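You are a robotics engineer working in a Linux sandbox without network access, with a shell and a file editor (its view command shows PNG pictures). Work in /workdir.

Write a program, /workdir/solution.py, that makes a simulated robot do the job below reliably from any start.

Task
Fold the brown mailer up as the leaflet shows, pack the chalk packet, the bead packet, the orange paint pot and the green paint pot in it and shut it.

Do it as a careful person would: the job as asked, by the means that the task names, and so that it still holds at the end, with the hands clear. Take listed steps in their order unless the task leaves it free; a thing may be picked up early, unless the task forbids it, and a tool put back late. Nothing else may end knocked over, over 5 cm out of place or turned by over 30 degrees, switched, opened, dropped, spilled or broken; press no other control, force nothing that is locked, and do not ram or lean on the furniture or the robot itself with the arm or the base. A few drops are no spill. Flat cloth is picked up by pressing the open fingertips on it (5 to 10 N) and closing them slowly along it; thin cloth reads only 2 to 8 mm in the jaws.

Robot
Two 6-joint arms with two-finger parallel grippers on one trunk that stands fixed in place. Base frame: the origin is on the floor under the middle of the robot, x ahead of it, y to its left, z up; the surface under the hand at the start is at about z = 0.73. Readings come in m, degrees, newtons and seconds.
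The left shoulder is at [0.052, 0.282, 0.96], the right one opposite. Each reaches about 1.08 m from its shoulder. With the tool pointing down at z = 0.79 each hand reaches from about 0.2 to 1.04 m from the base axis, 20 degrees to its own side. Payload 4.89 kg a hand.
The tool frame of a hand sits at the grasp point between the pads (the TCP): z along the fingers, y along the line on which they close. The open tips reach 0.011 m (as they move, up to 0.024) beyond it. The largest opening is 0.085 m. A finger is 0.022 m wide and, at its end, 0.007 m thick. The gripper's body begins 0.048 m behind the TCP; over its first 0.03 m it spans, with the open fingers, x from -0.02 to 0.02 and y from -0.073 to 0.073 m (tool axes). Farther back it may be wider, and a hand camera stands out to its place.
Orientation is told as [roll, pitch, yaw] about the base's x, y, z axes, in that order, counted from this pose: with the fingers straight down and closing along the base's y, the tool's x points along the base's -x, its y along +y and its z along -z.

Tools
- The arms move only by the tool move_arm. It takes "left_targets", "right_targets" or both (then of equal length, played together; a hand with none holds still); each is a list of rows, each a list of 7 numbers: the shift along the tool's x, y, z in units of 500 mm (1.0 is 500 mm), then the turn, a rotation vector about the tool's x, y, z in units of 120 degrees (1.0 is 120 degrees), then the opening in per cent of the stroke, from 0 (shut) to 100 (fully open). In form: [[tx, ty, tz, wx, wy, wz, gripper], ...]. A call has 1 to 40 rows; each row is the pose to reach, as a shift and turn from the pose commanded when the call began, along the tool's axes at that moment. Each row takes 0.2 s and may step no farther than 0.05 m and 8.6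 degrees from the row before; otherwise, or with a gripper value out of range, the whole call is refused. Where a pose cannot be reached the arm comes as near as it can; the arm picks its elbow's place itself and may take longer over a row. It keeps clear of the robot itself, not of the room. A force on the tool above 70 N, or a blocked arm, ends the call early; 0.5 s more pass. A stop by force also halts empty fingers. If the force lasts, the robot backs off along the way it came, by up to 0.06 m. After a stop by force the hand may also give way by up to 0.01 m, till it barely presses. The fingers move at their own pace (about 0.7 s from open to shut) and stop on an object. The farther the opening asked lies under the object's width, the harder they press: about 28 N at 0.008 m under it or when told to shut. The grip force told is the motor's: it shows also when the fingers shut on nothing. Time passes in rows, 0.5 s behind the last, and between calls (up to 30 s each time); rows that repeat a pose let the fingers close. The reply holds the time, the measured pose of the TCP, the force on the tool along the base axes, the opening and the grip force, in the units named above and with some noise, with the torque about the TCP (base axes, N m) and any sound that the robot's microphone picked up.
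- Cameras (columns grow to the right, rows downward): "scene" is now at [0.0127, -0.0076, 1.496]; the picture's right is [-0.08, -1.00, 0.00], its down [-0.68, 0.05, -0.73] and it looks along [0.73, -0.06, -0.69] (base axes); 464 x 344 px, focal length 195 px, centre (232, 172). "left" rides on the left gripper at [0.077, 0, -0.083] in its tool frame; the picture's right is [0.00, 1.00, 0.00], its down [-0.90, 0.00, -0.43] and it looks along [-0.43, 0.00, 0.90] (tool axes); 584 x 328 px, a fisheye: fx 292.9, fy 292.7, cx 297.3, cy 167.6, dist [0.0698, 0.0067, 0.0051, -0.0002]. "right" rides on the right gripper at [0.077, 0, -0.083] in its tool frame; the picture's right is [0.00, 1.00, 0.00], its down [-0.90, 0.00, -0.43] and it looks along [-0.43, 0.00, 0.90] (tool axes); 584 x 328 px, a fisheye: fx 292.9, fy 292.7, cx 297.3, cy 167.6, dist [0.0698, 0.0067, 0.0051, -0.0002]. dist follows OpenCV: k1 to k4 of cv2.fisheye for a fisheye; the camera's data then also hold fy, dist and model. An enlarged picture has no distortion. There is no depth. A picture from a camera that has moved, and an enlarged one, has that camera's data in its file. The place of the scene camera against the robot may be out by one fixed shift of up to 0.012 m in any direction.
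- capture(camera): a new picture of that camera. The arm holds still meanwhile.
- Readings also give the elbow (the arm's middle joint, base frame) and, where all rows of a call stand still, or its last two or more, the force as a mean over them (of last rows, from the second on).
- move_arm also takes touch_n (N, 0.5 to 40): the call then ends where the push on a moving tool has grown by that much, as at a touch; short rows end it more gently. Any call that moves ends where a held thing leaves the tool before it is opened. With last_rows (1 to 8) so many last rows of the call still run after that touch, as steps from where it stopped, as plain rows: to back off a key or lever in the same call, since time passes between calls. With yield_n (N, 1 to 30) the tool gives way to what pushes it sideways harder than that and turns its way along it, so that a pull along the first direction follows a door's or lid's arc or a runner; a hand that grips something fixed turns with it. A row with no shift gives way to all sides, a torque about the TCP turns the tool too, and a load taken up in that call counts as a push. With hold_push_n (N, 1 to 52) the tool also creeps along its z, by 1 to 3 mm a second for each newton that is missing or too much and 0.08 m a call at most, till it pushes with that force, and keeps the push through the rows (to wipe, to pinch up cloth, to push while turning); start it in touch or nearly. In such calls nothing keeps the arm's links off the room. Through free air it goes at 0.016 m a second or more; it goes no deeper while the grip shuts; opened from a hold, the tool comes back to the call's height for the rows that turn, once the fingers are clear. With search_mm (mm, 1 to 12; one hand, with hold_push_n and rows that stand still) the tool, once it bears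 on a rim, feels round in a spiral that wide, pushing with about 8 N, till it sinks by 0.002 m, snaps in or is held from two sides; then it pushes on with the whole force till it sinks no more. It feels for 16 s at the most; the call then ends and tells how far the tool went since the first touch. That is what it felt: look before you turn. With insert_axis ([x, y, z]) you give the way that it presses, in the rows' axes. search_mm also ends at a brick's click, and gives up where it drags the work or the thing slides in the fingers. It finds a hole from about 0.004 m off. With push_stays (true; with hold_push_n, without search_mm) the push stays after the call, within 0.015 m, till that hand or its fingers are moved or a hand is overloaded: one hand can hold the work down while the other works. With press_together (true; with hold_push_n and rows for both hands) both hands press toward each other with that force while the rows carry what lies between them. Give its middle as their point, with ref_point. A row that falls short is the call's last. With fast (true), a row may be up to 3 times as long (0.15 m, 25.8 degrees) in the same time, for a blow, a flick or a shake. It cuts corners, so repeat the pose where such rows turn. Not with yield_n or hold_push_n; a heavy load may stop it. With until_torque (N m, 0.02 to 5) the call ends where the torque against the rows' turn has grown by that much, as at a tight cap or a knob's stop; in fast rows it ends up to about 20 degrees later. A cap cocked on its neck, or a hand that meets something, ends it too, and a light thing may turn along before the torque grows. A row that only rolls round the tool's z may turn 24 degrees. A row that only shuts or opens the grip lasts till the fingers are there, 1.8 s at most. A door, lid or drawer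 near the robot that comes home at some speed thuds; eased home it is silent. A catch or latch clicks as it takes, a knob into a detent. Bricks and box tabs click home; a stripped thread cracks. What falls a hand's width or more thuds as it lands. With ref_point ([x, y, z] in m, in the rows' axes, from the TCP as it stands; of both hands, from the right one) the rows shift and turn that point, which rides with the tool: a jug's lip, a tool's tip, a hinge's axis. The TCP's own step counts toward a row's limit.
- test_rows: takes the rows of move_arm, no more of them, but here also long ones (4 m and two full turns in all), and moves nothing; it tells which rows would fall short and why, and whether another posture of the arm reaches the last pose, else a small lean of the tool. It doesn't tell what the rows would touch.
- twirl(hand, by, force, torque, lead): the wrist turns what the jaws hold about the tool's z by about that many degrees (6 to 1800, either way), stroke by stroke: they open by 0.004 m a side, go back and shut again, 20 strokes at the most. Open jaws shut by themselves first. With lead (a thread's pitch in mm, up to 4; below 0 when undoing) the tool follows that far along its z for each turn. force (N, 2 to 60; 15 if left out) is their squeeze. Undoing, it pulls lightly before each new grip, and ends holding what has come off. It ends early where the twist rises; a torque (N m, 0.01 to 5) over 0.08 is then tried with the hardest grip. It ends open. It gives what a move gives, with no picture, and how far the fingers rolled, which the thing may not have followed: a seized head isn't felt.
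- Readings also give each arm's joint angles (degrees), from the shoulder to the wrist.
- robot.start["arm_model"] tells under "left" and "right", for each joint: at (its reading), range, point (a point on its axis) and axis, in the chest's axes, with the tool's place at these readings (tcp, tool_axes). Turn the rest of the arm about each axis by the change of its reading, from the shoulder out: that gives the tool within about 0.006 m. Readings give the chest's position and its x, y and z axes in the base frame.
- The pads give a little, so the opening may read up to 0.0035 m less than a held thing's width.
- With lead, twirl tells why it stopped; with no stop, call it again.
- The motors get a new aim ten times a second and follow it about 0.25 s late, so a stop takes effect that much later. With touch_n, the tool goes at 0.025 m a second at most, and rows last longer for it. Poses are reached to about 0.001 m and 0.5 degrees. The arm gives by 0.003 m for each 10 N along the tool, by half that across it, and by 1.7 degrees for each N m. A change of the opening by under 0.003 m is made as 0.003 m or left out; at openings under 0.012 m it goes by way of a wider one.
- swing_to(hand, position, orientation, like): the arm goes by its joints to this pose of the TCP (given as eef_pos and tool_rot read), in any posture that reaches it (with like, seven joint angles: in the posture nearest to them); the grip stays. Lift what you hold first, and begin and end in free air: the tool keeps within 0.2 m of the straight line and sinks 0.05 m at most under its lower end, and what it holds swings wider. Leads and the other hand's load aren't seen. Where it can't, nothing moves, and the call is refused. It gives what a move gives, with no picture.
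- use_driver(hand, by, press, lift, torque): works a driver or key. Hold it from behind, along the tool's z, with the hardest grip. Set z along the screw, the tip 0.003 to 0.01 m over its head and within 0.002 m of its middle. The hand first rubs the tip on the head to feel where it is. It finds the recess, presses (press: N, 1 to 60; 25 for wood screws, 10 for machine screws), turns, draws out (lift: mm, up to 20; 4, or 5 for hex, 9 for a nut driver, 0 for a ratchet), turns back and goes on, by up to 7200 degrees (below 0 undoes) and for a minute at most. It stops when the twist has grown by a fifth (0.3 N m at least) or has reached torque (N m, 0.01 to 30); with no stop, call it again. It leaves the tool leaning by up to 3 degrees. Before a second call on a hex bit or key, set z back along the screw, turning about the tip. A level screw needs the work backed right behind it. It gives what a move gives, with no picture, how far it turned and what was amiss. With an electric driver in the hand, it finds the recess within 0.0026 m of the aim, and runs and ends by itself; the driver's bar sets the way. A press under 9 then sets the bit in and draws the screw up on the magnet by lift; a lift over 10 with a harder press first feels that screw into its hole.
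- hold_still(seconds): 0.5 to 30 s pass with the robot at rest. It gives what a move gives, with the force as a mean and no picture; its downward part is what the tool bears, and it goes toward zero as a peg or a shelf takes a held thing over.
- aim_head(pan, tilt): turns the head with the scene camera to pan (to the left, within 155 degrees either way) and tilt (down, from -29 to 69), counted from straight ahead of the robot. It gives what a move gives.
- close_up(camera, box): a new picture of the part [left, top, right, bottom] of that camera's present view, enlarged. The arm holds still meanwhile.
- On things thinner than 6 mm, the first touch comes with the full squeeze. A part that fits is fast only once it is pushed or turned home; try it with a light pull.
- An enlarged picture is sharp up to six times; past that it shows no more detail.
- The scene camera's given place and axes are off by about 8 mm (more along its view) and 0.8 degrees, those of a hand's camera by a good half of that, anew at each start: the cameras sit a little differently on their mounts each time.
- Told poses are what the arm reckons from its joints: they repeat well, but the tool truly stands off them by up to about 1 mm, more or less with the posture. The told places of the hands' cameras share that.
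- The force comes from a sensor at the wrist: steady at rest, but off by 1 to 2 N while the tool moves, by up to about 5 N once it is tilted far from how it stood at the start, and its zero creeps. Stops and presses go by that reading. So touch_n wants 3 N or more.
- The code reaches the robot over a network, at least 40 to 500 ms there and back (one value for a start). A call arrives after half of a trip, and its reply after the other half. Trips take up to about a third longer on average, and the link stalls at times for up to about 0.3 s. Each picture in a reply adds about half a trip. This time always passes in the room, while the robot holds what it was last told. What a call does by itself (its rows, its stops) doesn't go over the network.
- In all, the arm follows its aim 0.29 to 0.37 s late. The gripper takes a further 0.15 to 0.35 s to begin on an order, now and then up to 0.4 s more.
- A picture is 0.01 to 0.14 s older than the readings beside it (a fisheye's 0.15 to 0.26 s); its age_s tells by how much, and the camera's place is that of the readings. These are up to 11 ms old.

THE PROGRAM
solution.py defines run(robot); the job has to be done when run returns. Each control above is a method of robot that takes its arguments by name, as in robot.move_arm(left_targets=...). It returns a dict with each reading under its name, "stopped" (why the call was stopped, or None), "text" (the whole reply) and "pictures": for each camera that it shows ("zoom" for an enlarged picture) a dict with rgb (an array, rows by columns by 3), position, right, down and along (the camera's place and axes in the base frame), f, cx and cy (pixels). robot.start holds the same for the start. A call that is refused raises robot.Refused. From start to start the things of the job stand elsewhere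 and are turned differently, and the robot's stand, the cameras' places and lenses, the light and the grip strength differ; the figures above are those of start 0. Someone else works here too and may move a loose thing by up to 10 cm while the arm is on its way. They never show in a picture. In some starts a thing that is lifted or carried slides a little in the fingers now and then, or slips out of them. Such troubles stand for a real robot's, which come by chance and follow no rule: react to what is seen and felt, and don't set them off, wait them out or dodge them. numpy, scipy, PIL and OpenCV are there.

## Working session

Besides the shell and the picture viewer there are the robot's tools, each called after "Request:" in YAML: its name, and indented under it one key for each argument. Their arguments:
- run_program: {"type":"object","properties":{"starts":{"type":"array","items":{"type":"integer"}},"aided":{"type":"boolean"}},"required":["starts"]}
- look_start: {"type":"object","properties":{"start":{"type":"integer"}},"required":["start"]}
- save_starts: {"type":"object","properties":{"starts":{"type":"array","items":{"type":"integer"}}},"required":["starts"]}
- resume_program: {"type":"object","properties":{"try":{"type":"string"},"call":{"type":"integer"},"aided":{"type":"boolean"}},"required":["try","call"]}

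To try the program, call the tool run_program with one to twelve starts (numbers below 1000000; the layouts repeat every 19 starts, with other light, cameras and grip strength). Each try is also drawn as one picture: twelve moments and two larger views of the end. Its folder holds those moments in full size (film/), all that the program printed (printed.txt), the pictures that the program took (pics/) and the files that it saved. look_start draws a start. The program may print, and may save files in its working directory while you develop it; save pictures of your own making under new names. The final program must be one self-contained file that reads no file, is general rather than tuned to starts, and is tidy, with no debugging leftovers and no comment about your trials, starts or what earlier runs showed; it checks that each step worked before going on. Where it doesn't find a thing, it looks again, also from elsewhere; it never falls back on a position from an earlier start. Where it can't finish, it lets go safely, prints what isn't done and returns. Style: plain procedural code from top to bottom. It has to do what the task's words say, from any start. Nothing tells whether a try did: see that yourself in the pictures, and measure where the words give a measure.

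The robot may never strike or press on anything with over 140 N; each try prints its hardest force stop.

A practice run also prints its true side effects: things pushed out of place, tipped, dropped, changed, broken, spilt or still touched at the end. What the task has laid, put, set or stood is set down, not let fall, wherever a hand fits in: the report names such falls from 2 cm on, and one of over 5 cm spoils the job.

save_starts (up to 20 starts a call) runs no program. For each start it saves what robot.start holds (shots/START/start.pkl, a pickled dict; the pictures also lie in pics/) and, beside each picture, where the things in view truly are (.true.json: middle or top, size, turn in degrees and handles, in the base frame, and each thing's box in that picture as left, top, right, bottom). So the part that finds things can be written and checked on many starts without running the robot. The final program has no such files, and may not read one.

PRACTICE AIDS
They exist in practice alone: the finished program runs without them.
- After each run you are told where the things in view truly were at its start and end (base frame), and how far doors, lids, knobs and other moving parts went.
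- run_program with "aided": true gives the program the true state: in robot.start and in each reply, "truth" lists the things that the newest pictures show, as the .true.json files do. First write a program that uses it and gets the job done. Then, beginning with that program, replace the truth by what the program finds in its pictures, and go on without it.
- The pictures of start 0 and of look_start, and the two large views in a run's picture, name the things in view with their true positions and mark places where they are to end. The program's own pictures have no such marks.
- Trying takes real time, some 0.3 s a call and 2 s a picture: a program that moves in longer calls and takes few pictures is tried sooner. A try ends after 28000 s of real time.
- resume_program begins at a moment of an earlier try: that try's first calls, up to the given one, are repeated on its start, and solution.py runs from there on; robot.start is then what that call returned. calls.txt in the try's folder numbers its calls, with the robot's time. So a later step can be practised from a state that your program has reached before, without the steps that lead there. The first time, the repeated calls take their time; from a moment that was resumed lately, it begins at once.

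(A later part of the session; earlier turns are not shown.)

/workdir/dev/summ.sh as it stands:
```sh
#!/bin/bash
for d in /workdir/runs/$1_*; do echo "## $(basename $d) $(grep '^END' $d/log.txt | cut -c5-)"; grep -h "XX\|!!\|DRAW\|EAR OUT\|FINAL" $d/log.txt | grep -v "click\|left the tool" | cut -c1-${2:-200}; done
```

Request:
run_program:
  starts: [46,56,57,58,59,61,62,63,64,65,66,67]
  aided: true

```text
start 46: the program ran to its end; ended at 915 s after 369 calls; force stops 0; side effects: none; picture: runs/058_start46/film.png
truly, at the start (base frame, m): brown mailer middle [0.844, 0.274, 0.731], turned 66.0 degrees; chalk packet middle [0.841, -0.173, 0.744], turned 171.0 degrees; brown mailer inside top [0.84, 0.276, 0.733], turned 66.0 degrees; bead packet middle [0.77, -0.161, 0.745], turned 171.0 degrees; orange paint pot middle [0.858, -0.067, 0.746], turned 171.0 degrees; green paint pot middle [0.787, -0.056, 0.746], turned 171.0 degrees; brown mailer left lid wing middle [0.636, 0.252, 0.731], turned to 0.0 degrees (shut 90.0, open 0.0); brown mailer tuck flap middle [0.599, 0.381, 0.731], turned to -0.0 degrees (shut 90.0, open 0.0); brown mailer lid middle [0.678, 0.347, 0.731], turned to -0.0 degrees (shut 90.0, open 0.0); brown mailer left back ear middle [0.716, 0.206, 0.731], turned to 0.0 degrees (shut 90.0, open 0.0); brown mailer back wall middle [0.76, 0.311, 0.731], turned to -0.0 degrees (shut 90.0, open 0.0); brown mailer left wall top middle [0.78, 0.128, 0.731], turned to 0.0 degrees (shut 90.0, open 0.0); brown mailer left outer wall middle [0.795, 0.161, 0.731], turned to -0.0 degrees (shut 90.0, open 0.0); brown mailer left inner wall middle [0.766, 0.096, 0.731], turned to 0.0 degrees (shut 90.0, open 0.0); brown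 mailer right lid wing middle [0.719, 0.442, 0.731], turned to 0.0 degrees (shut 90.0, open 0.0); goods tray middle [0.811, -0.133, 0.736], turned 171.0 degrees
truly, at the end (base frame, m): 
truly, parts that move: brown mailer left lid wing turns from 90 (shut) to 0 (open) degrees: 0 at the start, -0.3 to 91.7 on the way, 88.8 at the end; brown mailer tuck flap turns from 90 (shut) to 0 (open) degrees: -0 at the start, -13.2 to 117.7 on the way, 88.2 at the end; brown mailer lid turns from 90 (shut) to 0 (open) degrees: -0 at the start, -51.3 to 91.4 on the way, 91.4 at the end; brown mailer left back ear turns from 90 (shut) to 0 (open) degrees: 0 at the start, -62.6 to 147.7 on the way, 89.5 at the end; brown mailer back wall turns from 90 (shut) to 0 (open) degrees: -0 at the start, -0 to 158.3 on the way, 90.9 at the end; brown mailer left wall top turns from 90 (shut) to 0 (open) degrees: 0 at the start, -3.2 to 80.5 on the way, 78.6 at the end; brown mailer left outer wall turns from 90 (shut) to 0 (open) degrees: -0 at the start, -0.1 to 90.5 on the way, 89.7 at the end; brown mailer left inner wall turns from 90 (shut) to 0 (open) degrees: 0 at the start, 0 to 126.8 on the way, 100.9 at the end
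The mailer is folded, packed and shut.

start 56: the program ran to its end; ended at 869 s after 344 calls; force stops 0; side effects: none; picture: runs/058_start56/film.png
truly, at the start (base frame, m): brown mailer middle [0.787, 0.187, 0.731], turned -69.0 degrees; chalk packet middle [0.886, -0.292, 0.744], turned 161.0 degrees; brown mailer inside top [0.791, 0.188, 0.733], turned -69.0 degrees; bead packet middle [0.818, -0.268, 0.745], turned 161.0 degrees; orange paint pot middle [0.921, -0.191, 0.746], turned 161.0 degrees; green paint pot middle [0.853, -0.167, 0.746], turned 161.0 degrees; brown mailer left front ear middle [0.663, 0.261, 0.731], turned to -0.0 degrees (shut 90.0, open 0.0); brown mailer front wall middle [0.702, 0.154, 0.731], turned to 0.0 degrees (shut 90.0, open 0.0); brown mailer left outer wall middle [0.743, 0.302, 0.731], turned to -0.0 degrees (shut 90.0, open 0.0); brown mailer left wall top middle [0.731, 0.336, 0.731], turned to 0.0 degrees (shut 90.0, open 0.0); brown mailer left inner wall middle [0.718, 0.369, 0.731], turned to 0.0 degrees (shut 90.0, open 0.0); goods tray middle [0.863, -0.247, 0.736], turned 161.0 degrees; brown mailer right front ear middle [0.743, 0.048, 0.731], turned to -0.0 degrees (shut 90.0, open 0.0); brown mailer left back ear middle [0.831, 0.325, 0.731], turned to 0.0 degrees (shut 90.0, open 0.0); brown mailer back wall middle [0.873, 0.219, 0.731], turned to -0.0 degrees (shut 90.0, open 0.0); brown mailer right outer wall middle [0.831, 0.071, 0.731], turned to -0.0 degrees (shut 90.0, open 0.0)
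truly, at the end (base frame, m): 
truly, parts that move: brown mailer left front ear turns from 90 (shut) to 0 (open) degrees: -0 at the start, -76.3 to 148.3 on the way, 89.5 at the end; brown mailer front wall turns from 90 (shut) to 0 (open) degrees: 0 at the start, 0 to 160.6 on the way, 89.3 at the end; brown mailer left outer wall turns from 90 (shut) to 0 (open) degrees: -0 at the start, -0.1 to 90.4 on the way, 89.7 at the end; brown mailer left wall top turns from 90 (shut) to 0 (open) degrees: 0 at the start, -3.2 to 81.1 on the way, 79.3 at the end; brown mailer left inner wall turns from 90 (shut) to 0 (open) degrees: 0 at the start, -0.1 to 125.3 on the way, 100.2 at the end; brown mailer right front ear turns from 90 (shut) to 0 (open) degrees: -0 at the start, -76.3 to 146.3 on the way, 89.5 at the end; brown mailer left back ear turns from 90 (shut) to 0 (open) degrees: 0 at the start, -59.9 to 148.6 on the way, 89.5 at the end; brown mailer back wall turns from 90 (shut) to 0 (open) degrees: -0 at the start, -0 to 157.4 on the way, 90.8 at the end
The mailer is folded, packed and shut.

start 57: the program ran to its end; ended at 820 s after 353 calls; force stops 0; side effects: none; picture: runs/058_start57/film.png
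truly, at the start (base frame, m): brown mailer middle [0.772, 0.2, 0.731], turned -97.0 degrees; chalk packet middle [0.897, -0.291, 0.744], turned 149.0 degrees; brown mailer inside top [0.776, 0.2, 0.733], turned -97.0 degrees; bead packet middle [0.836, -0.254, 0.745], turned 149.0 degrees; orange paint pot middle [0.952, -0.199, 0.746], turned 149.0 degrees; green paint pot middle [0.891, -0.162, 0.746], turned 149.0 degrees; brown mailer front wall middle [0.681, 0.211, 0.731], turned to 0.0 degrees (shut 90.0, open 0.0); brown mailer left front ear middle [0.695, 0.324, 0.731], turned to -0.0 degrees (shut 90.0, open 0.0); brown mailer left outer wall middle [0.786, 0.323, 0.731], turned to -0.0 degrees (shut 90.0, open 0.0); brown mailer left wall top middle [0.79, 0.359, 0.731], turned to 0.0 degrees (shut 90.0, open 0.0); brown mailer right front ear middle [0.669, 0.098, 0.731], turned to -0.0 degrees (shut 90.0, open 0.0); brown mailer left inner wall middle [0.794, 0.394, 0.731], turned to 0.0 degrees (shut 90.0, open 0.0); brown mailer right outer wall middle [0.757, 0.078, 0.731], turned to -0.0 degrees (shut 90.0, open 0.0); brown mailer back wall middle [0.863, 0.19, 0.731], turned to -0.0 degrees (shut 90.0, open 0.0); brown mailer left back ear middle [0.874, 0.303, 0.731], turned to 0.0 degrees (shut 90.0, open 0.0); brown mailer right wall top middle [0.753, 0.042, 0.731], turned to 0.0 degrees (shut 90.0, open 0.0)
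truly, at the end (base frame, m): 
truly, parts that move: brown mailer front wall turns from 90 (shut) to 0 (open) degrees: 0 at the start, 0 to 161 on the way, 89.3 at the end; brown mailer left front ear turns from 90 (shut) to 0 (open) degrees: -0 at the start, -77.4 to 148.8 on the way, 89.5 at the end; brown mailer left outer wall turns from 90 (shut) to 0 (open) degrees: -0 at the start, -0.1 to 90.5 on the way, 89.7 at the end; brown mailer left wall top turns from 90 (shut) to 0 (open) degrees: 0 at the start, -3.1 to 81.5 on the way, 79.3 at the end; brown mailer right front ear turns from 90 (shut) to 0 (open) degrees: -0 at the start, -77.4 to 148.9 on the way, 89.5 at the end; brown mailer left inner wall turns from 90 (shut) to 0 (open) degrees: 0 at the start, 0 to 127.9 on the way, 100.2 at the end; brown mailer right outer wall turns from 90 (shut) to 0 (open) degrees: -0 at the start, -0.1 to 90.4 on the way, 89.7 at the end; brown mailer back wall turns from 90 (shut) to 0 (open) degrees: -0 at the start, -0 to 160.1 on the way, 90.8 at the end
The mailer is folded, packed and shut.

start 58: the program ran to its end; ended at 905 s after 342 calls; force stops 0; side effects: none; picture: runs/058_start58/film.png
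truly, at the start (base frame, m): brown mailer middle [0.638, 0.123, 0.731], turned -106.0 degrees; chalk packet middle [0.779, -0.358, 0.744], turned 170.0 degrees; brown mailer inside top [0.642, 0.122, 0.733], turned -106.0 degrees; bead packet middle [0.708, -0.346, 0.745], turned 170.0 degrees; orange paint pot middle [0.796, -0.253, 0.746], turned 170.0 degrees; green paint pot middle [0.725, -0.241, 0.746], turned 170.0 degrees; brown mailer front wall middle [0.55, 0.148, 0.731], turned to 0.0 degrees (shut 90.0, open 0.0); brown mailer right front ear middle [0.521, 0.038, 0.731], turned to -0.0 degrees (shut 90.0, open 0.0); goods tray middle [0.749, -0.318, 0.736], turned 170.0 degrees; brown mailer right outer wall middle [0.605, 0.004, 0.731], turned to -0.0 degrees (shut 90.0, open 0.0); brown mailer right wall top middle [0.595, -0.03, 0.731], turned to 0.0 degrees (shut 90.0, open 0.0); brown mailer left front ear middle [0.582, 0.257, 0.731], turned to -0.0 degrees (shut 90.0, open 0.0); brown mailer back wall middle [0.726, 0.099, 0.731], turned to -0.0 degrees (shut 90.0, open 0.0); brown mailer left outer wall middle [0.671, 0.242, 0.731], turned to -0.0 degrees (shut 90.0, open 0.0); brown mailer right inner wall middle [0.586, -0.064, 0.731], turned to 0.0 degrees (shut 90.0, open 0.0); brown mailer right back ear middle [0.694, -0.011, 0.731], turned to 0.0 degrees (shut 90.0, open 0.0)
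truly, at the end (base frame, m): goods tray middle [0.749, -0.318, 0.736], turned 170.0 degrees; brown mailer left wall top middle [0.67, 0.209, 0.797], turned to 79.2 degrees (shut 90.0, open 0.0)
truly, parts that move: brown mailer front wall turns from 90 (shut) to 0 (open) degrees: 0 at the start, 0 to 161.2 on the way, 89.3 at the end; brown mailer right front ear turns from 90 (shut) to 0 (open) degrees: -0 at the start, -78.3 to 150.2 on the way, 89.5 at the end; brown mailer right outer wall turns from 90 (shut) to 0 (open) degrees: -0 at the start, -0.1 to 90.4 on the way, 89.7 at the end; brown mailer right wall top turns from 90 (shut) to 0 (open) degrees: 0 at the start, -3.4 to 79.9 on the way, 78 at the end; brown mailer left front ear turns from 90 (shut) to 0 (open) degrees: -0 at the start, -78.3 to 149.3 on the way, 89.5 at the end; brown mailer back wall turns from 90 (shut) to 0 (open) degrees: -0 at the start, -0 to 160.2 on the way, 90.8 at the end; brown mailer left outer wall turns from 90 (shut) to 0 (open) degrees: -0 at the start, -0.1 to 90.5 on the way, 89.7 at the end; brown mailer right inner wall turns from 90 (shut) to 0 (open) degrees: 0 at the start, 0 to 122.9 on the way, 100.8 at the end
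The mailer is folded, packed and shut.

start 59: the program ran to its end; ended at 761 s after 339 calls; force stops 0; side effects: none; picture: runs/058_start59/film.png
truly, at the start (base frame, m): brown mailer middle [0.717, 0.169, 0.731], turned -63.0 degrees; chalk packet middle [0.72, -0.248, 0.744], turned 110.0 degrees; brown mailer inside top [0.721, 0.171, 0.733], turned -63.0 degrees; bead packet middle [0.695, -0.18, 0.745], turned 110.0 degrees; orange paint pot middle [0.82, -0.21, 0.746], turned 110.0 degrees; green paint pot middle [0.795, -0.143, 0.746], turned 110.0 degrees; brown mailer left front ear middle [0.585, 0.229, 0.731], turned to -0.0 degrees (shut 90.0, open 0.0); brown mailer left outer wall middle [0.66, 0.279, 0.731], turned to -0.0 degrees (shut 90.0, open 0.0); brown mailer left wall top middle [0.644, 0.311, 0.731], turned to 0.0 degrees (shut 90.0, open 0.0); brown mailer left inner wall middle [0.627, 0.342, 0.731], turned to 0.0 degrees (shut 90.0, open 0.0); brown mailer front wall middle [0.636, 0.127, 0.731], turned to 0.0 degrees (shut 90.0, open 0.0); brown mailer left back ear middle [0.745, 0.312, 0.731], turned to 0.0 degrees (shut 90.0, open 0.0); brown mailer back wall middle [0.798, 0.211, 0.731], turned to -0.0 degrees (shut 90.0, open 0.0); brown mailer right front ear middle [0.689, 0.027, 0.731], turned to -0.0 degrees (shut 90.0, open 0.0); brown mailer left lid wing middle [0.831, 0.345, 0.731], turned to 0.0 degrees (shut 90.0, open 0.0); brown mailer right outer wall middle [0.774, 0.059, 0.731], turned to -0.0 degrees (shut 90.0, open 0.0)
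truly, at the end (base frame, m): brown mailer left wall top middle [0.722, 0.26, 0.797], turned to 79.3 degrees (shut 90.0, open 0.0); goods tray middle [0.74, -0.202, 0.736], turned 110.0 degrees
truly, parts that move: brown mailer left front ear turns from 90 (shut) to 0 (open) degrees: -0 at the start, -78 to 147.7 on the way, 89.5 at the end; brown mailer left outer wall turns from 90 (shut) to 0 (open) degrees: -0 at the start, -0.1 to 90.5 on the way, 89.7 at the end; brown mailer left wall top turns from 90 (shut) to 0 (open) degrees: 0 at the start, -3.3 to 80.7 on the way, 79.3 at the end; brown mailer left inner wall turns from 90 (shut) to 0 (open) degrees: 0 at the start, -0.1 to 127 on the way, 100 at the end; brown mailer front wall turns from 90 (shut) to 0 (open) degrees: 0 at the start, 0 to 161.2 on the way, 89.2 at the end; brown mailer left back ear turns from 90 (shut) to 0 (open) degrees: 0 at the start, -69.9 to 147.1 on the way, 89.5 at the end; brown mailer back wall turns from 90 (shut) to 0 (open) degrees: -0 at the start, -0 to 160.2 on the way, 91 at the end; brown mailer right front ear turns from 90 (shut) to 0 (open) degrees: -0 at the start, -78 to 149.5 on the way, 89.5 at the end
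The mailer is folded, packed and shut.

start 61: the program ran to its end; ended at 868 s after 389 calls; force stops 1, the hardest at 70 N; side effects: none; picture: runs/058_start61/film.png
truly, at the start (base frame, m): brown mailer middle [0.758, 0.037, 0.731], turned -55.0 degrees; chalk packet middle [0.825, -0.253, 0.744], turned -71.0 degrees; brown mailer inside top [0.761, 0.039, 0.733], turned -55.0 degrees; bead packet middle [0.848, -0.321, 0.745], turned -71.0 degrees; orange paint pot middle [0.724, -0.288, 0.746], turned -71.0 degrees; green paint pot middle [0.747, -0.356, 0.746], turned -71.0 degrees; brown mailer left front ear middle [0.619, 0.079, 0.731], turned to -0.0 degrees (shut 90.0, open 0.0); brown mailer left wall top middle [0.667, 0.168, 0.731], turned to 0.0 degrees (shut 90.0, open 0.0); brown mailer left inner wall middle [0.646, 0.197, 0.731], turned to 0.0 degrees (shut 90.0, open 0.0); brown mailer left outer wall middle [0.687, 0.138, 0.731], turned to -0.0 degrees (shut 90.0, open 0.0); brown mailer front wall middle [0.683, -0.015, 0.731], turned to 0.0 degrees (shut 90.0, open 0.0); brown mailer left back ear middle [0.767, 0.182, 0.731], turned to 0.0 degrees (shut 90.0, open 0.0); goods tray middle [0.803, -0.298, 0.736], turned -71.0 degrees; brown mailer back wall middle [0.833, 0.089, 0.731], turned to -0.0 degrees (shut 90.0, open 0.0); brown mailer right front ear middle [0.748, -0.108, 0.731], turned to -0.0 degrees (shut 90.0, open 0.0); brown mailer right outer wall middle [0.828, -0.064, 0.731], turned to -0.0 degrees (shut 90.0, open 0.0)
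truly, at the end (base frame, m): 
truly, parts that move: brown mailer left front ear turns from 90 (shut) to 0 (open) degrees: -0 at the start, -78.1 to 148.9 on the way, 89.5 at the end; brown mailer left wall top turns from 90 (shut) to 0 (open) degrees: 0 at the start, -3.2 to 80.9 on the way, 79.5 at the end; brown mailer left inner wall turns from 90 (shut) to 0 (open) degrees: 0 at the start, -0.1 to 126.6 on the way, 99.9 at the end; brown mailer left outer wall turns from 90 (shut) to 0 (open) degrees: -0 at the start, -0.1 to 90.5 on the way, 89.7 at the end; brown mailer front wall turns from 90 (shut) to 0 (open) degrees: 0 at the start, 0 to 161.2 on the way, 89.3 at the end; brown mailer left back ear turns from 90 (shut) to 0 (open) degrees: 0 at the start, -54.9 to 147.4 on the way, 89.5 at the end; brown mailer back wall turns from 90 (shut) to 0 (open) degrees: -0 at the start, -0 to 155.8 on the way, 90.8 at the end; brown mailer right front ear turns from 90 (shut) to 0 (open) degrees: -0 at the start, -78.1 to 149.4 on the way, 89.5 at the end
raise the back wall: the flap could not be caught
The mailer is folded, packed and shut.

start 62: the program ran to its end; ended at 846 s after 352 calls; force stops 0; side effects: none; picture: runs/058_start62/film.png
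truly, at the start (base frame, m): brown mailer middle [0.695, 0.1, 0.731], turned -115.0 degrees; chalk packet middle [0.819, -0.216, 0.744], turned -108.0 degrees; brown mailer inside top [0.698, 0.098, 0.733], turned -115.0 degrees; bead packet middle [0.797, -0.284, 0.745], turned -108.0 degrees; orange paint pot middle [0.718, -0.182, 0.746], turned -108.0 degrees; green paint pot middle [0.695, -0.251, 0.746], turned -108.0 degrees; brown mailer front wall middle [0.612, 0.139, 0.731], turned to 0.0 degrees (shut 90.0, open 0.0); brown mailer left front ear middle [0.662, 0.242, 0.731], turned to -0.0 degrees (shut 90.0, open 0.0); brown mailer right front ear middle [0.565, 0.036, 0.731], turned to -0.0 degrees (shut 90.0, open 0.0); brown mailer left outer wall middle [0.748, 0.212, 0.731], turned to -0.0 degrees (shut 90.0, open 0.0); brown mailer left wall top middle [0.763, 0.244, 0.731], turned to 0.0 degrees (shut 90.0, open 0.0); brown mailer right outer wall middle [0.642, -0.011, 0.731], turned to -0.0 degrees (shut 90.0, open 0.0); brown mailer left inner wall middle [0.778, 0.276, 0.731], turned to 0.0 degrees (shut 90.0, open 0.0); brown mailer back wall middle [0.778, 0.061, 0.731], turned to -0.0 degrees (shut 90.0, open 0.0); brown mailer right wall top middle [0.627, -0.044, 0.731], turned to 0.0 degrees (shut 90.0, open 0.0); brown mailer left back ear middle [0.825, 0.164, 0.731], turned to 0.0 degrees (shut 90.0, open 0.0)
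truly, at the end (base frame, m): brown mailer left wall top middle [0.655, 0.219, 0.797], turned to 79.7 degrees (shut 90.0, open 0.0); brown mailer left outer wall middle [0.655, 0.222, 0.764], turned to 89.7 degrees (shut 90.0, open 0.0); brown mailer left inner wall middle [0.655, 0.215, 0.766], turned to 99.7 degrees (shut 90.0, open 0.0); brown mailer left lid wing middle [0.656, 0.211, 0.77], turned to 88.9 degrees (shut 90.0, open 0.0)
truly, parts that move: brown mailer front wall turns from 90 (shut) to 0 (open) degrees: 0 at the start, 0 to 161.3 on the way, 89.2 at the end; brown mailer left front ear turns from 90 (shut) to 0 (open) degrees: -0 at the start, -78.4 to 147.1 on the way, 89.5 at the end; brown mailer right front ear turns from 90 (shut) to 0 (open) degrees: -0 at the start, -78.4 to 147.1 on the way, 89.5 at the end; brown mailer left outer wall turns from 90 (shut) to 0 (open) degrees: -0 at the start, -0.1 to 90.5 on the way, 89.7 at the end; brown mailer left wall top turns from 90 (shut) to 0 (open) degrees: 0 at the start, -3.3 to 81.4 on the way, 79.7 at the end; brown mailer right outer wall turns from 90 (shut) to 0 (open) degrees: -0 at the start, -0.1 to 90.4 on the way, 89.7 at the end; brown mailer left inner wall turns from 90 (shut) to 0 (open) degrees: 0 at the start, -0.1 to 125.7 on the way, 99.7 at the end; brown mailer back wall turns from 90 (shut) to 0 (open) degrees: -0 at the start, -0 to 160.6 on the way, 91.1 at the end
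pack the orange paint pot: the orange paint pot is not held by its middle
The mailer is folded, packed and shut.

start 63: the program ran to its end; ended at 774 s after 342 calls; force stops 0; side effects: none; picture: runs/058_start63/film.png
truly, at the start (base frame, m): brown mailer middle [0.699, 0.199, 0.731], turned -112.0 degrees; chalk packet middle [0.764, -0.253, 0.744], turned -155.0 degrees; brown mailer inside top [0.703, 0.198, 0.733], turned -112.0 degrees; bead packet middle [0.699, -0.284, 0.745], turned -155.0 degrees; orange paint pot middle [0.719, -0.156, 0.746], turned -155.0 degrees; green paint pot middle [0.654, -0.187, 0.746], turned -155.0 degrees; goods tray middle [0.717, -0.237, 0.736], turned -155.0 degrees; brown mailer right front ear middle [0.573, 0.128, 0.731], turned to -0.0 degrees (shut 90.0, open 0.0); brown mailer front wall middle [0.615, 0.234, 0.731], turned to 0.0 degrees (shut 90.0, open 0.0); brown mailer right outer wall middle [0.652, 0.085, 0.731], turned to -0.0 degrees (shut 90.0, open 0.0); brown mailer right wall top middle [0.639, 0.052, 0.731], turned to 0.0 degrees (shut 90.0, open 0.0); brown mailer right inner wall middle [0.625, 0.019, 0.731], turned to 0.0 degrees (shut 90.0, open 0.0); brown mailer left front ear middle [0.659, 0.339, 0.731], turned to -0.0 degrees (shut 90.0, open 0.0); brown mailer right back ear middle [0.739, 0.06, 0.731], turned to 0.0 degrees (shut 90.0, open 0.0); brown mailer back wall middle [0.784, 0.165, 0.731], turned to -0.0 degrees (shut 90.0, open 0.0); brown mailer left outer wall middle [0.746, 0.314, 0.731], turned to -0.0 degrees (shut 90.0, open 0.0)
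truly, at the end (base frame, m): brown mailer left wall top middle [0.714, 0.286, 0.797], turned to 79.6 degrees (shut 90.0, open 0.0); goods tray middle [0.717, -0.237, 0.736], turned -155.0 degrees; brown mailer left outer wall middle [0.714, 0.29, 0.764], turned to 89.7 degrees (shut 90.0, open 0.0); brown mailer left inner wall middle [0.714, 0.283, 0.766], turned to 99.8 degrees (shut 90.0, open 0.0); brown mailer left lid wing middle [0.715, 0.279, 0.77], turned to 88.9 degrees (shut 90.0, open 0.0)
truly, parts that move: brown mailer right front ear turns from 90 (shut) to 0 (open) degrees: -0 at the start, -77.4 to 149.5 on the way, 89.5 at the end; brown mailer front wall turns from 90 (shut) to 0 (open) degrees: 0 at the start, 0 to 161 on the way, 89.2 at the end; brown mailer right outer wall turns from 90 (shut) to 0 (open) degrees: -0 at the start, -0.1 to 90.4 on the way, 89.7 at the end; brown mailer right wall top turns from 90 (shut) to 0 (open) degrees: 0 at the start, -3.1 to 80.4 on the way, 78.5 at the end; brown mailer right inner wall turns from 90 (shut) to 0 (open) degrees: 0 at the start, -0.1 to 122.6 on the way, 100.3 at the end; brown mailer left front ear turns from 90 (shut) to 0 (open) degrees: -0 at the start, -77.4 to 149.2 on the way, 89.5 at the end; brown mailer right back ear turns from 90 (shut) to 0 (open) degrees: 0 at the start, -72.5 to 146.3 on the way, 89.5 at the end; brown mailer back wall turns from 90 (shut) to 0 (open) degrees: -0 at the start, -0 to 160.9 on the way, 90.8 at the end
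The mailer is folded, packed and shut.

start 64: the program ran to its end; ended at 886 s after 369 calls; force stops 0; side effects: none; picture: runs/058_start64/film.png
truly, at the start (base frame, m): brown mailer middle [0.75, 0.01, 0.731], turned -69.0 degrees; chalk packet middle [0.807, -0.269, 0.744], turned -100.0 degrees; brown mailer inside top [0.754, 0.011, 0.733], turned -69.0 degrees; bead packet middle [0.795, -0.34, 0.745], turned -100.0 degrees; orange paint pot middle [0.702, -0.251, 0.746], turned -100.0 degrees; green paint pot middle [0.69, -0.322, 0.746], turned -100.0 degrees; brown mailer left inner wall middle [0.679, 0.191, 0.731], turned to 0.0 degrees (shut 90.0, open 0.0); brown mailer left wall top middle [0.692, 0.159, 0.731], turned to 0.0 degrees (shut 90.0, open 0.0); brown mailer left outer wall middle [0.705, 0.125, 0.731], turned to -0.0 degrees (shut 90.0, open 0.0); brown mailer left front ear middle [0.625, 0.083, 0.731], turned to -0.0 degrees (shut 90.0, open 0.0); brown mailer left back ear middle [0.793, 0.149, 0.731], turned to 0.0 degrees (shut 90.0, open 0.0); goods tray middle [0.767, -0.298, 0.736], turned -100.0 degrees; brown mailer front wall middle [0.665, -0.023, 0.731], turned to 0.0 degrees (shut 90.0, open 0.0); brown mailer back wall middle [0.835, 0.043, 0.731], turned to -0.0 degrees (shut 90.0, open 0.0); brown mailer left lid wing middle [0.882, 0.172, 0.731], turned to 0.0 degrees (shut 90.0, open 0.0); brown mailer lid middle [0.919, 0.076, 0.731], turned to -0.0 degrees (shut 90.0, open 0.0)
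truly, at the end (base frame, m): 
truly, parts that move: brown mailer left inner wall turns from 90 (shut) to 0 (open) degrees: 0 at the start, -0.1 to 126.6 on the way, 100 at the end; brown mailer left wall top turns from 90 (shut) to 0 (open) degrees: 0 at the start, -3.2 to 81.5 on the way, 79.4 at the end; brown mailer left outer wall turns from 90 (shut) to 0 (open) degrees: -0 at the start, -0.1 to 90.5 on the way, 89.7 at the end; brown mailer left front ear turns from 90 (shut) to 0 (open) degrees: -0 at the start, -77.8 to 148.6 on the way, 89.5 at the end; brown mailer left back ear turns from 90 (shut) to 0 (open) degrees: 0 at the start, -58.3 to 147.6 on the way, 89.5 at the end; brown mailer front wall turns from 90 (shut) to 0 (open) degrees: 0 at the start, 0 to 161.1 on the way, 89.3 at the end; brown mailer back wall turns from 90 (shut) to 0 (open) degrees: -0 at the start, -0 to 156.9 on the way, 90.8 at the end; brown mailer left lid wing turns from 90 (shut) to 0 (open) degrees: 0 at the start, 0 to 92.2 on the way, 89 at the end
shut the lid: the lid does not stay shut
The mailer is folded, packed and shut.

start 65: the program ran to its end; ended at 883 s after 369 calls; force stops 0; side effects: none; picture: runs/058_start65/film.png
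truly, at the start (base frame, m): brown mailer middle [0.844, 0.274, 0.731], turned 66.0 degrees; chalk packet middle [0.841, -0.173, 0.744], turned 171.0 degrees; brown mailer inside top [0.84, 0.276, 0.733], turned 66.0 degrees; bead packet middle [0.77, -0.161, 0.745], turned 171.0 degrees; orange paint pot middle [0.858, -0.067, 0.746], turned 171.0 degrees; green paint pot middle [0.787, -0.055, 0.746], turned 171.0 degrees; goods tray middle [0.811, -0.132, 0.736], turned 171.0 degrees; brown mailer left lid wing middle [0.636, 0.252, 0.731], turned to 0.0 degrees (shut 90.0, open 0.0); brown mailer tuck flap middle [0.599, 0.382, 0.731], turned to -0.0 degrees (shut 90.0, open 0.0); brown mailer lid middle [0.678, 0.347, 0.731], turned to -0.0 degrees (shut 90.0, open 0.0); brown mailer left back ear middle [0.716, 0.206, 0.731], turned to 0.0 degrees (shut 90.0, open 0.0); brown mailer back wall middle [0.76, 0.311, 0.731], turned to -0.0 degrees (shut 90.0, open 0.0); brown mailer right lid wing middle [0.719, 0.442, 0.731], turned to 0.0 degrees (shut 90.0, open 0.0); brown mailer left inner wall middle [0.766, 0.096, 0.731], turned to 0.0 degrees (shut 90.0, open 0.0); brown mailer left outer wall middle [0.795, 0.161, 0.731], turned to -0.0 degrees (shut 90.0, open 0.0); brown mailer left wall top middle [0.78, 0.128, 0.731], turned to 0.0 degrees (shut 90.0, open 0.0)
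truly, at the end (base frame, m): 
truly, parts that move: brown mailer left lid wing turns from 90 (shut) to 0 (open) degrees: 0 at the start, -0.3 to 92.1 on the way, 89 at the end; brown mailer tuck flap turns from 90 (shut) to 0 (open) degrees: -0 at the start, -13 to 122 on the way, 88.2 at the end; brown mailer lid turns from 90 (shut) to 0 (open) degrees: -0 at the start, -53.4 to 91.4 on the way, 91.4 at the end; brown mailer left back ear turns from 90 (shut) to 0 (open) degrees: 0 at the start, -58.3 to 146.6 on the way, 89.5 at the end; brown mailer back wall turns from 90 (shut) to 0 (open) degrees: -0 at the start, -0 to 157 on the way, 90.9 at the end; brown mailer right lid wing turns from 90 (shut) to 0 (open) degrees: 0 at the start, 0 to 91.7 on the way, 89.1 at the end; brown mailer left inner wall turns from 90 (shut) to 0 (open) degrees: 0 at the start, 0 to 126.6 on the way, 100.2 at the end; brown mailer left outer wall turns from 90 (shut) to 0 (open) degrees: -0 at the start, -0.1 to 90.5 on the way, 89.7 at the end
The mailer is folded, packed and shut.

start 66: the program ran to its end; ended at 785 s after 341 calls; force stops 0; side effects: none; picture: runs/058_start66/film.png
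truly, at the start (base frame, m): brown mailer middle [0.711, 0.11, 0.731], turned -57.0 degrees; chalk packet middle [0.706, -0.196, 0.744], turned -29.0 degrees; brown mailer inside top [0.714, 0.112, 0.733], turned -57.0 degrees; bead packet middle [0.769, -0.231, 0.745], turned -29.0 degrees; orange paint pot middle [0.654, -0.289, 0.746], turned -29.0 degrees; green paint pot middle [0.717, -0.324, 0.746], turned -29.0 degrees; brown mailer left front ear middle [0.573, 0.157, 0.731], turned to -0.0 degrees (shut 90.0, open 0.0); brown mailer left outer wall middle [0.644, 0.214, 0.731], turned to -0.0 degrees (shut 90.0, open 0.0); brown mailer left wall top middle [0.624, 0.244, 0.731], turned to 0.0 degrees (shut 90.0, open 0.0); goods tray middle [0.721, -0.244, 0.736], turned -29.0 degrees; brown mailer front wall middle [0.634, 0.061, 0.731], turned to 0.0 degrees (shut 90.0, open 0.0); brown mailer left inner wall middle [0.605, 0.274, 0.731], turned to 0.0 degrees (shut 90.0, open 0.0); brown mailer left back ear middle [0.725, 0.254, 0.731], turned to 0.0 degrees (shut 90.0, open 0.0); brown mailer back wall middle [0.788, 0.16, 0.731], turned to -0.0 degrees (shut 90.0, open 0.0); brown mailer right front ear middle [0.696, -0.034, 0.731], turned to -0.0 degrees (shut 90.0, open 0.0); brown mailer right outer wall middle [0.777, 0.006, 0.731], turned to -0.0 degrees (shut 90.0, open 0.0)
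truly, at the end (base frame, m): goods tray middle [0.721, -0.244, 0.736], turned -29.0 degrees; brown mailer left wall top middle [0.691, 0.237, 0.797], turned to 79.3 degrees (shut 90.0, open 0.0); brown mailer left outer wall middle [0.691, 0.24, 0.764], turned to 89.7 degrees (shut 90.0, open 0.0)
truly, parts that move: brown mailer left front ear turns from 90 (shut) to 0 (open) degrees: -0 at the start, -77 to 147.4 on the way, 89.5 at the end; brown mailer left outer wall turns from 90 (shut) to 0 (open) degrees: -0 at the start, -0.1 to 90.4 on the way, 89.7 at the end; brown mailer left wall top turns from 90 (shut) to 0 (open) degrees: 0 at the start, -3.2 to 81.2 on the way, 79.3 at the end; brown mailer front wall turns from 90 (shut) to 0 (open) degrees: 0 at the start, 0 to 160.9 on the way, 89.2 at the end; brown mailer left inner wall turns from 90 (shut) to 0 (open) degrees: 0 at the start, -0.1 to 126 on the way, 100.1 at the end; brown mailer left back ear turns from 90 (shut) to 0 (open) degrees: 0 at the start, -72.5 to 149.5 on the way, 89.5 at the end; brown mailer back wall turns from 90 (shut) to 0 (open) degrees: -0 at the start, -0 to 160.9 on the way, 90.8 at the end; brown mailer right front ear turns from 90 (shut) to 0 (open) degrees: -0 at the start, -77 to 148.5 on the way, 89.5 at the end
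The mailer is folded, packed and shut.

start 67: the program ran to its end; ended at 857 s after 348 calls; force stops 0; side effects: none; picture: runs/058_start67/film.png
truly, at the start (base frame, m): brown mailer middle [0.778, 0.18, 0.731], turned -62.0 degrees; chalk packet middle [0.816, -0.256, 0.744], turned -162.0 degrees; brown mailer inside top [0.782, 0.182, 0.733], turned -62.0 degrees; bead packet middle [0.748, -0.278, 0.745], turned -162.0 degrees; orange paint pot middle [0.783, -0.154, 0.746], turned -162.0 degrees; green paint pot middle [0.715, -0.176, 0.746], turned -162.0 degrees; brown mailer left front ear middle [0.646, 0.239, 0.731], turned to -0.0 degrees (shut 90.0, open 0.0); brown mailer front wall middle [0.697, 0.138, 0.731], turned to 0.0 degrees (shut 90.0, open 0.0); goods tray middle [0.771, -0.234, 0.736], turned -162.0 degrees; brown mailer left outer wall middle [0.721, 0.289, 0.731], turned to -0.0 degrees (shut 90.0, open 0.0); brown mailer left wall top middle [0.704, 0.321, 0.731], turned to 0.0 degrees (shut 90.0, open 0.0); brown mailer left inner wall middle [0.688, 0.352, 0.731], turned to 0.0 degrees (shut 90.0, open 0.0); brown mailer right front ear middle [0.751, 0.037, 0.731], turned to -0.0 degrees (shut 90.0, open 0.0); brown mailer left back ear middle [0.806, 0.322, 0.731], turned to 0.0 degrees (shut 90.0, open 0.0); brown mailer right outer wall middle [0.835, 0.07, 0.731], turned to -0.0 degrees (shut 90.0, open 0.0); brown mailer back wall middle [0.859, 0.222, 0.731], turned to -0.0 degrees (shut 90.0, open 0.0)
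truly, at the end (base frame, m): brown mailer left wall top middle [0.727, 0.247, 0.797], turned to 79.1 degrees (shut 90.0, open 0.0)
truly, parts that move: brown mailer left front ear turns from 90 (shut) to 0 (open) degrees: -0 at the start, -77.4 to 147.5 on the way, 89.5 at the end; brown mailer front wall turns from 90 (shut) to 0 (open) degrees: 0 at the start, 0 to 161 on the way, 89.3 at the end; brown mailer left outer wall turns from 90 (shut) to 0 (open) degrees: -0 at the start, -0.1 to 90.4 on the way, 89.7 at the end; brown mailer left wall top turns from 90 (shut) to 0 (open) degrees: 0 at the start, -3.2 to 81.1 on the way, 79.1 at the end; brown mailer left inner wall turns from 90 (shut) to 0 (open) degrees: 0 at the start, -0.1 to 124.1 on the way, 100.2 at the end; brown mailer right front ear turns from 90 (shut) to 0 (open) degrees: -0 at the start, -77.4 to 147.4 on the way, 89.5 at the end; brown mailer left back ear turns from 90 (shut) to 0 (open) degrees: 0 at the start, -65.6 to 149.1 on the way, 89.5 at the end; brown mailer right outer wall turns from 90 (shut) to 0 (open) degrees: -0 at the start, -0.1 to 90.4 on the way, 89.7 at the end
The mailer is folded, packed and shut.
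```

```bash
cd /workdir/dev; ./summ.sh 058; echo; grep -h CLAMP ../runs/058_*/log.txt | awk '{print $2,$5,$3}' | sort | uniq -c | sort -k3 | head -50
```

```text
## 058_start46 F=90 lfe=90 rfe=90 tk=89 Lid=90 B=91 rbe=90 lbe=90 RI=101 RT=79 RO=90 LI=100 LT=79 LO=90 rw=88 lw=88
   FINAL lid 86.39404228342515 0.6794871794871795
## 058_start56 F=90 lfe=90 rfe=90 tk=89 Lid=91 B=91 rbe=90 lbe=90 RI=100 RT=78 RO=90 LI=99 LT=79 LO=90 lw=88 rw=88
   FINAL lid 82.67374170890108 0.6765498652291105
## 058_start57 F=88 lfe=90 rfe=90 tk=89 Lid=91 B=91 rbe=90 lbe=90 RI=101 RT=78 RO=90 LI=99 LT=80 LO=90 rw=88 lw=88
   FINAL lid 85.89160699303298 0.7296650717703349
## 058_start58 F=89 lfe=90 rfe=90 tk=89 Lid=91 B=91 rbe=90 lbe=90 RI=100 RT=78 RO=90 LI=99 LT=81 LO=90 rw=88 lw=88
   FINAL lid 83.08926905960155 0.747093023255814
## 058_start59 F=88 lfe=90 rfe=90 tk=88 Lid=91 B=91 lbe=90 rbe=90 RI=100 RT=78 RO=90 LI=99 LT=81 LO=90 rw=88 lw=88
   FINAL lid 86.70458518550146 0.6701298701298701
## 058_start61 F=89 lfe=90 rfe=90 tk=88 Lid=91 B=91 rbe=90 lbe=90 RI=100 RT=80 RO=90 LI=99 LT=81 LO=90 rw=88 lw=88
75 155s scoop:934<raise_back:1022 | L(243,-0,37.5) w85.2 F(0,-0,0) | R F(0,1,3) @-10.1,1.6,-0.5 !!stopped in row 11 (right hand): the force on the tool passed its limit at 70 N (the readings are from 
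XX FAILED raise the back wall the flap could not be caught
   FINAL lid 86.70680544091536 0.8253968253968254
## 058_start62 F=88 lfe=90 rfe=90 tk=89 Lid=91 B=91 rbe=90 lbe=90 RI=99 RT=79 RO=90 LI=98 LT=80 LO=90 rw=88 lw=88
XX FAILED pack the orange paint pot the orange paint pot is not held by its middle
   FINAL lid 84.13996172101861 0.9512195121951219
## 058_start63 F=89 lfe=90 rfe=90 tk=89 Lid=91 B=91 rbe=90 lbe=90 RI=100 RT=78 RO=90 LI=99 LT=80 LO=90 lw=88 rw=88
   FINAL lid 86.21561629138164 0.6963350785340314
## 058_start64 F=90 lfe=90 rfe=90 tk=89 Lid=91 B=91 rbe=90 lbe=90 RI=100 RT=78 RO=90 LI=99 LT=80 LO=90 rw=88 lw=88
   FINAL lid 80.37881590144568 0.7526315789473684
XX FAILED shut the lid the lid does not stay shut
   FINAL lid 86.43715692487365 0.6606683804627249
## 058_start65 F=90 lfe=90 rfe=90 tk=89 Lid=91 B=91 rbe=90 lbe=90 RI=100 RT=79 RO=90 LI=99 LT=79 LO=90 rw=88 lw=88
   FINAL lid 86.38519873885535 0.656
## 058_start66 F=89 lfe=90 rfe=90 tk=89 Lid=91 B=91 rbe=90 lbe=90 RI=100 RT=78 RO=90 LI=99 LT=80 LO=90 lw=88 rw=88
   FINAL lid 86.74821725983226 0.6606217616580311
## 058_start67 F=90 lfe=90 rfe=90 tk=88 Lid=91 B=91 rbe=90 lbe=90 RI=101 RT=79 RO=90 LI=99 LT=79 LO=90 lw=88 rw=88
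   FINAL lid 83.78949331875205 0.6861702127659575

      2 left approach:338<fold_ear<fold_ears:1070 24
      2 left approach:338<fold_ear<fold_ears:1070 34
      1 right approach:338<scoop<grip_front 19
      1 right approach:338<scoop<grip_front 35
      1 right approach:338<scoop<grip_front 4
      1 right approach:338<scoop<grip_front 42
      1 right approach:338<scoop<grip_front 7
      1 right park:353<release_front<make_room:993 36
      1 right park:353<release_front<make_room:993 43
      1 right park:353<survey:646 0
      1 right scoop:920<grip_front<make_room:988 2
```

```bash
cd /workdir/runs; sed -n '/== STEP 3/,/== STEP 4/p' 058_start61/log.txt | cut -c1-190 | head -60; echo; grep -B12 "XX" 058_start62/log.txt | cut -c1-150; grep -B5 "FINAL" 058_start64/log.txt 058_start56/log.txt -h | cut -c1-170
```

```text
== STEP 3 raise the back wall n=58 t=123 @-0.9,0.5,0.6
59 129s approach:338<scoop<raise_back:1022 | L(265,-0,133.1) w85.2 F(1,-1,-0) rfe=-43   
   LOOK 60 moved 0.5 share 0.81 box 760,38,90.4 err @-1.1,0.4,0.6 F=92/93 lfe=-42/-43 rfe=-42/-43
61 130s approach:338<scoop<raise_back:1022 | L(264,-0,10.9) w85.2 F(1,-0,-0) @-1.1,0.4,0.6  
62 132s scoop:917<raise_back:1022 | L(264,-0,1.8) w85.2 F(0,-0,1)   
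63 133s scoop:920<raise_back:1022 | L(264,0,72.2) w85.2 F(-0,-0,-0)   
   LOOK 64 moved 0.2 share 0.79 box 760,38,90.5 err @-1.1,0.5,0.5 F=92/93 lfe=-42/-43 rfe=-42/-43
65 138s approach:338<pin<scoop | R(-10,0,16.8) w0.0 F(0,-0,-0) @-1.1,0.5,0.5  
66 139s pin:371<scoop<raise_back:1022 | R(-10,-0,6.0) w0.0 F(-0,-0,1)   
67 141s press:361<pin<scoop | R(-10,-0,5.5) w0.0 F(0,-5,20)   
68 142s press:361<pin<scoop | R(-10,0,5.5) w0.0 F(1,-6,24)   
69 144s scoop:927<raise_back:1022 | L(264,0,4.1) w85.2 F(-0,0,0) | R F(1,-6,24)   
70 146s scoop:928<raise_back:1022 | L(254,0,1.6) w85.6 F(8,1,2) | R F(0,-6,24)   
71 148s scoop:934<raise_back:1022 | L(252,1,16.8) w85.6 F(10,-0,1) | R F(-3,-3,25) tk=2 Lid=3 @-2.1,1.5,-0.5  
72 149s scoop:927<raise_back:1022 | L(264,1,4.7) w85.2 F(-1,1,1) | R F(-3,-2,25) Lid=-0   
73 151s scoop:928<raise_back:1022 | L(253,0,1.8) w85.6 F(6,0,2) | R F(-2,-3,24)   
74 152s scoop:933<raise_back:1022 | L(253,0,1.6) w85.6 F(9,0,2) | R F(-2,-3,25)   
75 155s scoop:934<raise_back:1022 | L(243,-0,37.5) w85.2 F(0,-0,0) | R F(0,1,3) @-10.1,1.6,-0.5 !!stopped in row 11 (right hand): the force on the tool passed its limit at 70 N (the readings
76 157s scoop:934<raise_back:1022 | L(228,-0,45.4) w85.2 F(-0,0,0) | R(-13,1,5.4) w0.0 F(-7,1,27) @-10.1,0.6,-0.5  
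77 159s scoop:934<raise_back:1022 | L(215,-0,53.5) w85.2 F(-0,-0,0) | R F(-7,1,28)   
78 163s scoop:938<raise_back:1022 | L(237,-0,37.8) w0.0 F(-0,-0,0) | R F(-7,1,28)   
79 165s scoop:942<raise_back:1022 | L(236,0,74.9) w85.2 F(-0,0,0) | R F(-7,1,28)   
80 167s scoop:927<raise_back:1022 | L(265,-0,3.9) w85.2 F(-0,0,0) | R F(-7,1,29)   
81 170s scoop:928<raise_back:1022 | L(251,-0,1.6) w85.2 F(2,-0,4) | R F(-7,1,28)   
82 171s scoop:933<raise_back:1022 | L(249,0,1.4) w85.2 F(2,-0,4) | R F(-7,1,28)   
83 172s scoop:934<raise_back:1022 | L(247,-0,16.3) w85.2 F(-0,-0,0) | R F(-7,1,28)   
84 174s scoop:927<raise_back:1022 | L(265,-0,4.4) w85.2 F(0,0,1) | R F(-7,1,28)   
85 176s scoop:928<raise_back:1022 | L(250,-0,1.6) w85.2 F(2,-0,4) | R F(-7,1,28)   
86 180s scoop:934<raise_back:1022 | L(212,-0,53.1) w85.2 F(-0,0,0) | R F(-6,1,28)   
87 184s scoop:938<raise_back:1022 | L(237,-0,38.1) w0.0 F(-0,-0,0) | R F(-6,0,28) @-9.1,0.6,-0.5  
88 186s scoop:942<raise_back:1022 | L(236,0,74.6) w85.2 F(-0,-0,-0) | R F(-6,1,27)   
89 188s scoop:927<raise_back:1022 | L(265,0,4.1) w85.2 F(-0,-0,0) | R F(-6,1,28)   
90 191s scoop:928<raise_back:1022 | L(250,-0,1.3) w85.2 F(3,-0,4) | R F(-6,0,27)   
91 193s scoop:934<raise_back:1022 | L(246,-1,15.6) w85.2 F(-0,0,0) | R F(-5,0,28)   
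92 194s scoop:927<raise_back:1022 | L(265,0,4.3) w85.2 F(0,-0,1) | R F(-6,0,28)   
93 197s scoop:928<raise_back:1022 | L(249,-0,1.5) w85.2 F(2,-1,4) | R F(-5,0,27)   
94 200s scoop:934<raise_back:1022 | L(212,-0,52.6) w85.2 F(-0,-0,0) | R F(-5,0,28)   
95 204s scoop:938<raise_back:1022 | L(237,-0,38.1) w0.0 F(0,-0,0) | R F(-5,1,27)   
96 206s scoop:942<raise_back:1022 | L(236,-0,75.1) w85.2 F(0,0,0) | R F(-5,0,27)   
XX FAILED raise the back wall the flap could not be caught
97 208s set_opening:345<let_go | L(236,-0,75.1) w85.2 F(-0,0,0)   
98 210s let_go:1402 | L(237,-1,174.8) w85.2 F(-0,-0,0) | R(-36,4,86.6) w0.0 F(0,0,0) @-10.1,1.6,-0.5  
99 214s park:353<let_go | L(484,306,278.6) w85.2 F(-0,-0,0) | R(-375,343,255.0) w0.0 F(0,-1,0)   
   LOOK 100 moved 9.2 share 0.80 box 759,29,90.2 err @-1.5,0.3,-0.2 F=92/93 lfe=-43/-43 rfe=-42/-43
== STEP 3 raise the back wall n=100 t=214 @-1.5,0.3,-0.2
101 218s approach:338<scoop<raise_back:1022 | L(264,0,131.6) w85.2 F(0,-0,0) @-1.5,0.3,-0.2  
   LOOK 102 moved 0.1 share 0.79 box 759,29,90.3 err @-1.5,0.3,-0.3 F=92/93 lfe=-43/-43 rfe=-42/-43
103 220s approach:338<scoop<raise_back:1022 | L(263,-0,11.6) w85.2 F(-0,0,0) @-1.5,0.3,-0.3  
104 222s scoop:917<raise_back:1022 | L(263,-0,1.8) w85.2 F(-0,0,1)   
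105 223s scoop:920<raise_back:1022 | L(264,-0,72.6) w85.2 F(-0,0,-1)   
   LOOK 106 moved 0.1 share 0.79 box 759,29,90.2 err @-1.4,0.3,-0.2 F=92/93 lfe=-43/-43 rfe=-42/-43
107 228s approach:338<pin<scoop | R(-11,-1,16.7) w0.0 F(0,-0,-0) @-1.4,0.3,-0.2  
108 229s pin:371<scoop<raise_back:1022 | R(-10,1,5.9) w0.0 F(-0,0,2)   
109 231s press:361<pin<scoop | R(-10,1,5.4) w0.0 F(0,-2,20)   
110 232s press:361<pin<scoop | R(-10,1,5.4) w0.0 F(1,-3,25)   
111 234s scoop:927<raise_back:1022 | L(264,-0,4.0) w85.2 F(-0,-0,0) | R F(1,-4,25)   
112 236s scoop:928<raise_back:1022 | L(254,0,1.4) w85.6 F(7,0,1) | R F(0,-3,25)   
113 238s scoop:933<raise_back:1022 | L(254,0,1.3) w85.6 F(10,1,1) | R F(-0,-3,25)   
114 239s scoop:934<raise_back:1022 | L(253,0,16.6) w85.6 F(12,-0,-0) | R F(-2,-3,25) Lid=3 @-1.4,1.3,-0.2  
115 240s scoop:927<raise_back:1022 | L(264,1,4.5) w85.2 F(0,-0,-0) | R F(-2,-3,25) Lid=0   

== STEP 14 pack the orange paint pot n=264 t=662 @-0.1,-0.3,0.6
265 666s park:353<find_goods<pack:1299 | R(-216,-472,266.7) w0.0 F(-1,-0,0)   
   GOODS orang scene [  76.9 -309.9    3. ] 48 35 0.014 err [-2.9  0.6 65.6]
267 669s approach:338<aim_at<aim_at | R(57,-317,117.1) w59.7 F(-0,0,0)   
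   GOODS orang right [  79.1 -310.7    3. ] 5 35 0.003 err [-0.7 -0.2 22.9]
   GOODS chalk right [46.4 29.7  2. ] 76 20 1.462 err [ 34.8 -24.5  76.1]
   GOODS bead  right None err None
   GOODS green right [  58.  -378.7    3. ] 1 35 0.004 err [ 0.5  1.1 19.4]
269 671s pick:1241<pack:1304 | R(73,-312,48.6) w59.7 F(1,0,0) orang=[ 125. -367.   16.]t0   
270 673s pick:1242<pack:1304 | R(79,-310,18.7) w59.7 F(0,0,0)   
271 676s set_opening:345<pick<pack:1304 | R(79,-310,14.0) w27.6 F(0,0,0)   
   GOODS orang right [ 124.3 -366.6    3. ] -4 35 0.018 err [-1.2  0.5 12. ]
XX FAILED pack the orange paint pot the orange paint pot is not held by its middle
338 818s shut_lid:1372 | L(1,10,65.6) w0.0 F(-3,0,15)   
339 820s shut_lid:1376 | L(1,10,150.2) w0.0 F(-0,-0,-1)   
340 826s park:353<shut_lid:1378 | L(-246,431,266.2) w0.0 F(0,0,-0) | R(-279,-430,266.1) w0.0 F(-2,4,-2)   
   LOOK 341 moved 9.8 share 0.96 box 705,92,2.0 err @0.3,-0.1,0.0 F=93/90 B=91/91 Lid=90/91 tk=90/89
342 830s approach:338<shut_lid:1381 | L(-10,135,214.5) w0.0 F(-1,0,-0) @0.3,-0.1,0.0  
   FINAL lid 80.37881590144568 0.7526315789473684
--
363 870s shut_lid:1372 | L(1,10,65.7) w0.0 F(-5,1,15)   
364 872s shut_lid:1376 | L(1,10,150.5) w0.0 F(-1,-0,-0)   
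365 877s park:353<shut_lid:1378 | L(-241,435,266.3) w0.0 F(0,1,-0) | R(-299,-422,266.2) w0.0 F(-0,3,-2)   
   LOOK 366 moved 0.2 share 0.96 box 705,92,2.0 err @0.4,-0.4,0.0 F=93/90 B=91/91 Lid=90/91 tk=90/89
367 881s approach:338<shut_lid:1381 | L(-10,135,215.6) w0.0 F(-1,0,-0) @0.4,-0.4,0.0  
   FINAL lid 86.43715692487365 0.6606683804627249
--
338 852s shut_lid:1372 | L(1,10,66.1) w0.0 F(-3,-1,16)   
339 854s shut_lid:1376 | L(1,10,150.7) w0.0 F(0,-1,-0) RT=78   
340 859s park:353<shut_lid:1378 | L(-314,368,267.8) w0.0 F(-1,-0,-2) | R(-341,-492,264.7) w0.0 F(-3,1,-0)   
   LOOK 341 moved 9.8 share 0.97 box 769,152,1.7 err @-1.1,0.5,0.3 F=93/90 B=91/91 Lid=90/91 tk=90/89
342 864s approach:338<shut_lid:1381 | L(-10,135,215.7) w0.0 F(1,0,1) @-1.1,0.5,0.3  
   FINAL lid 82.67374170890108 0.6765498652291105
```

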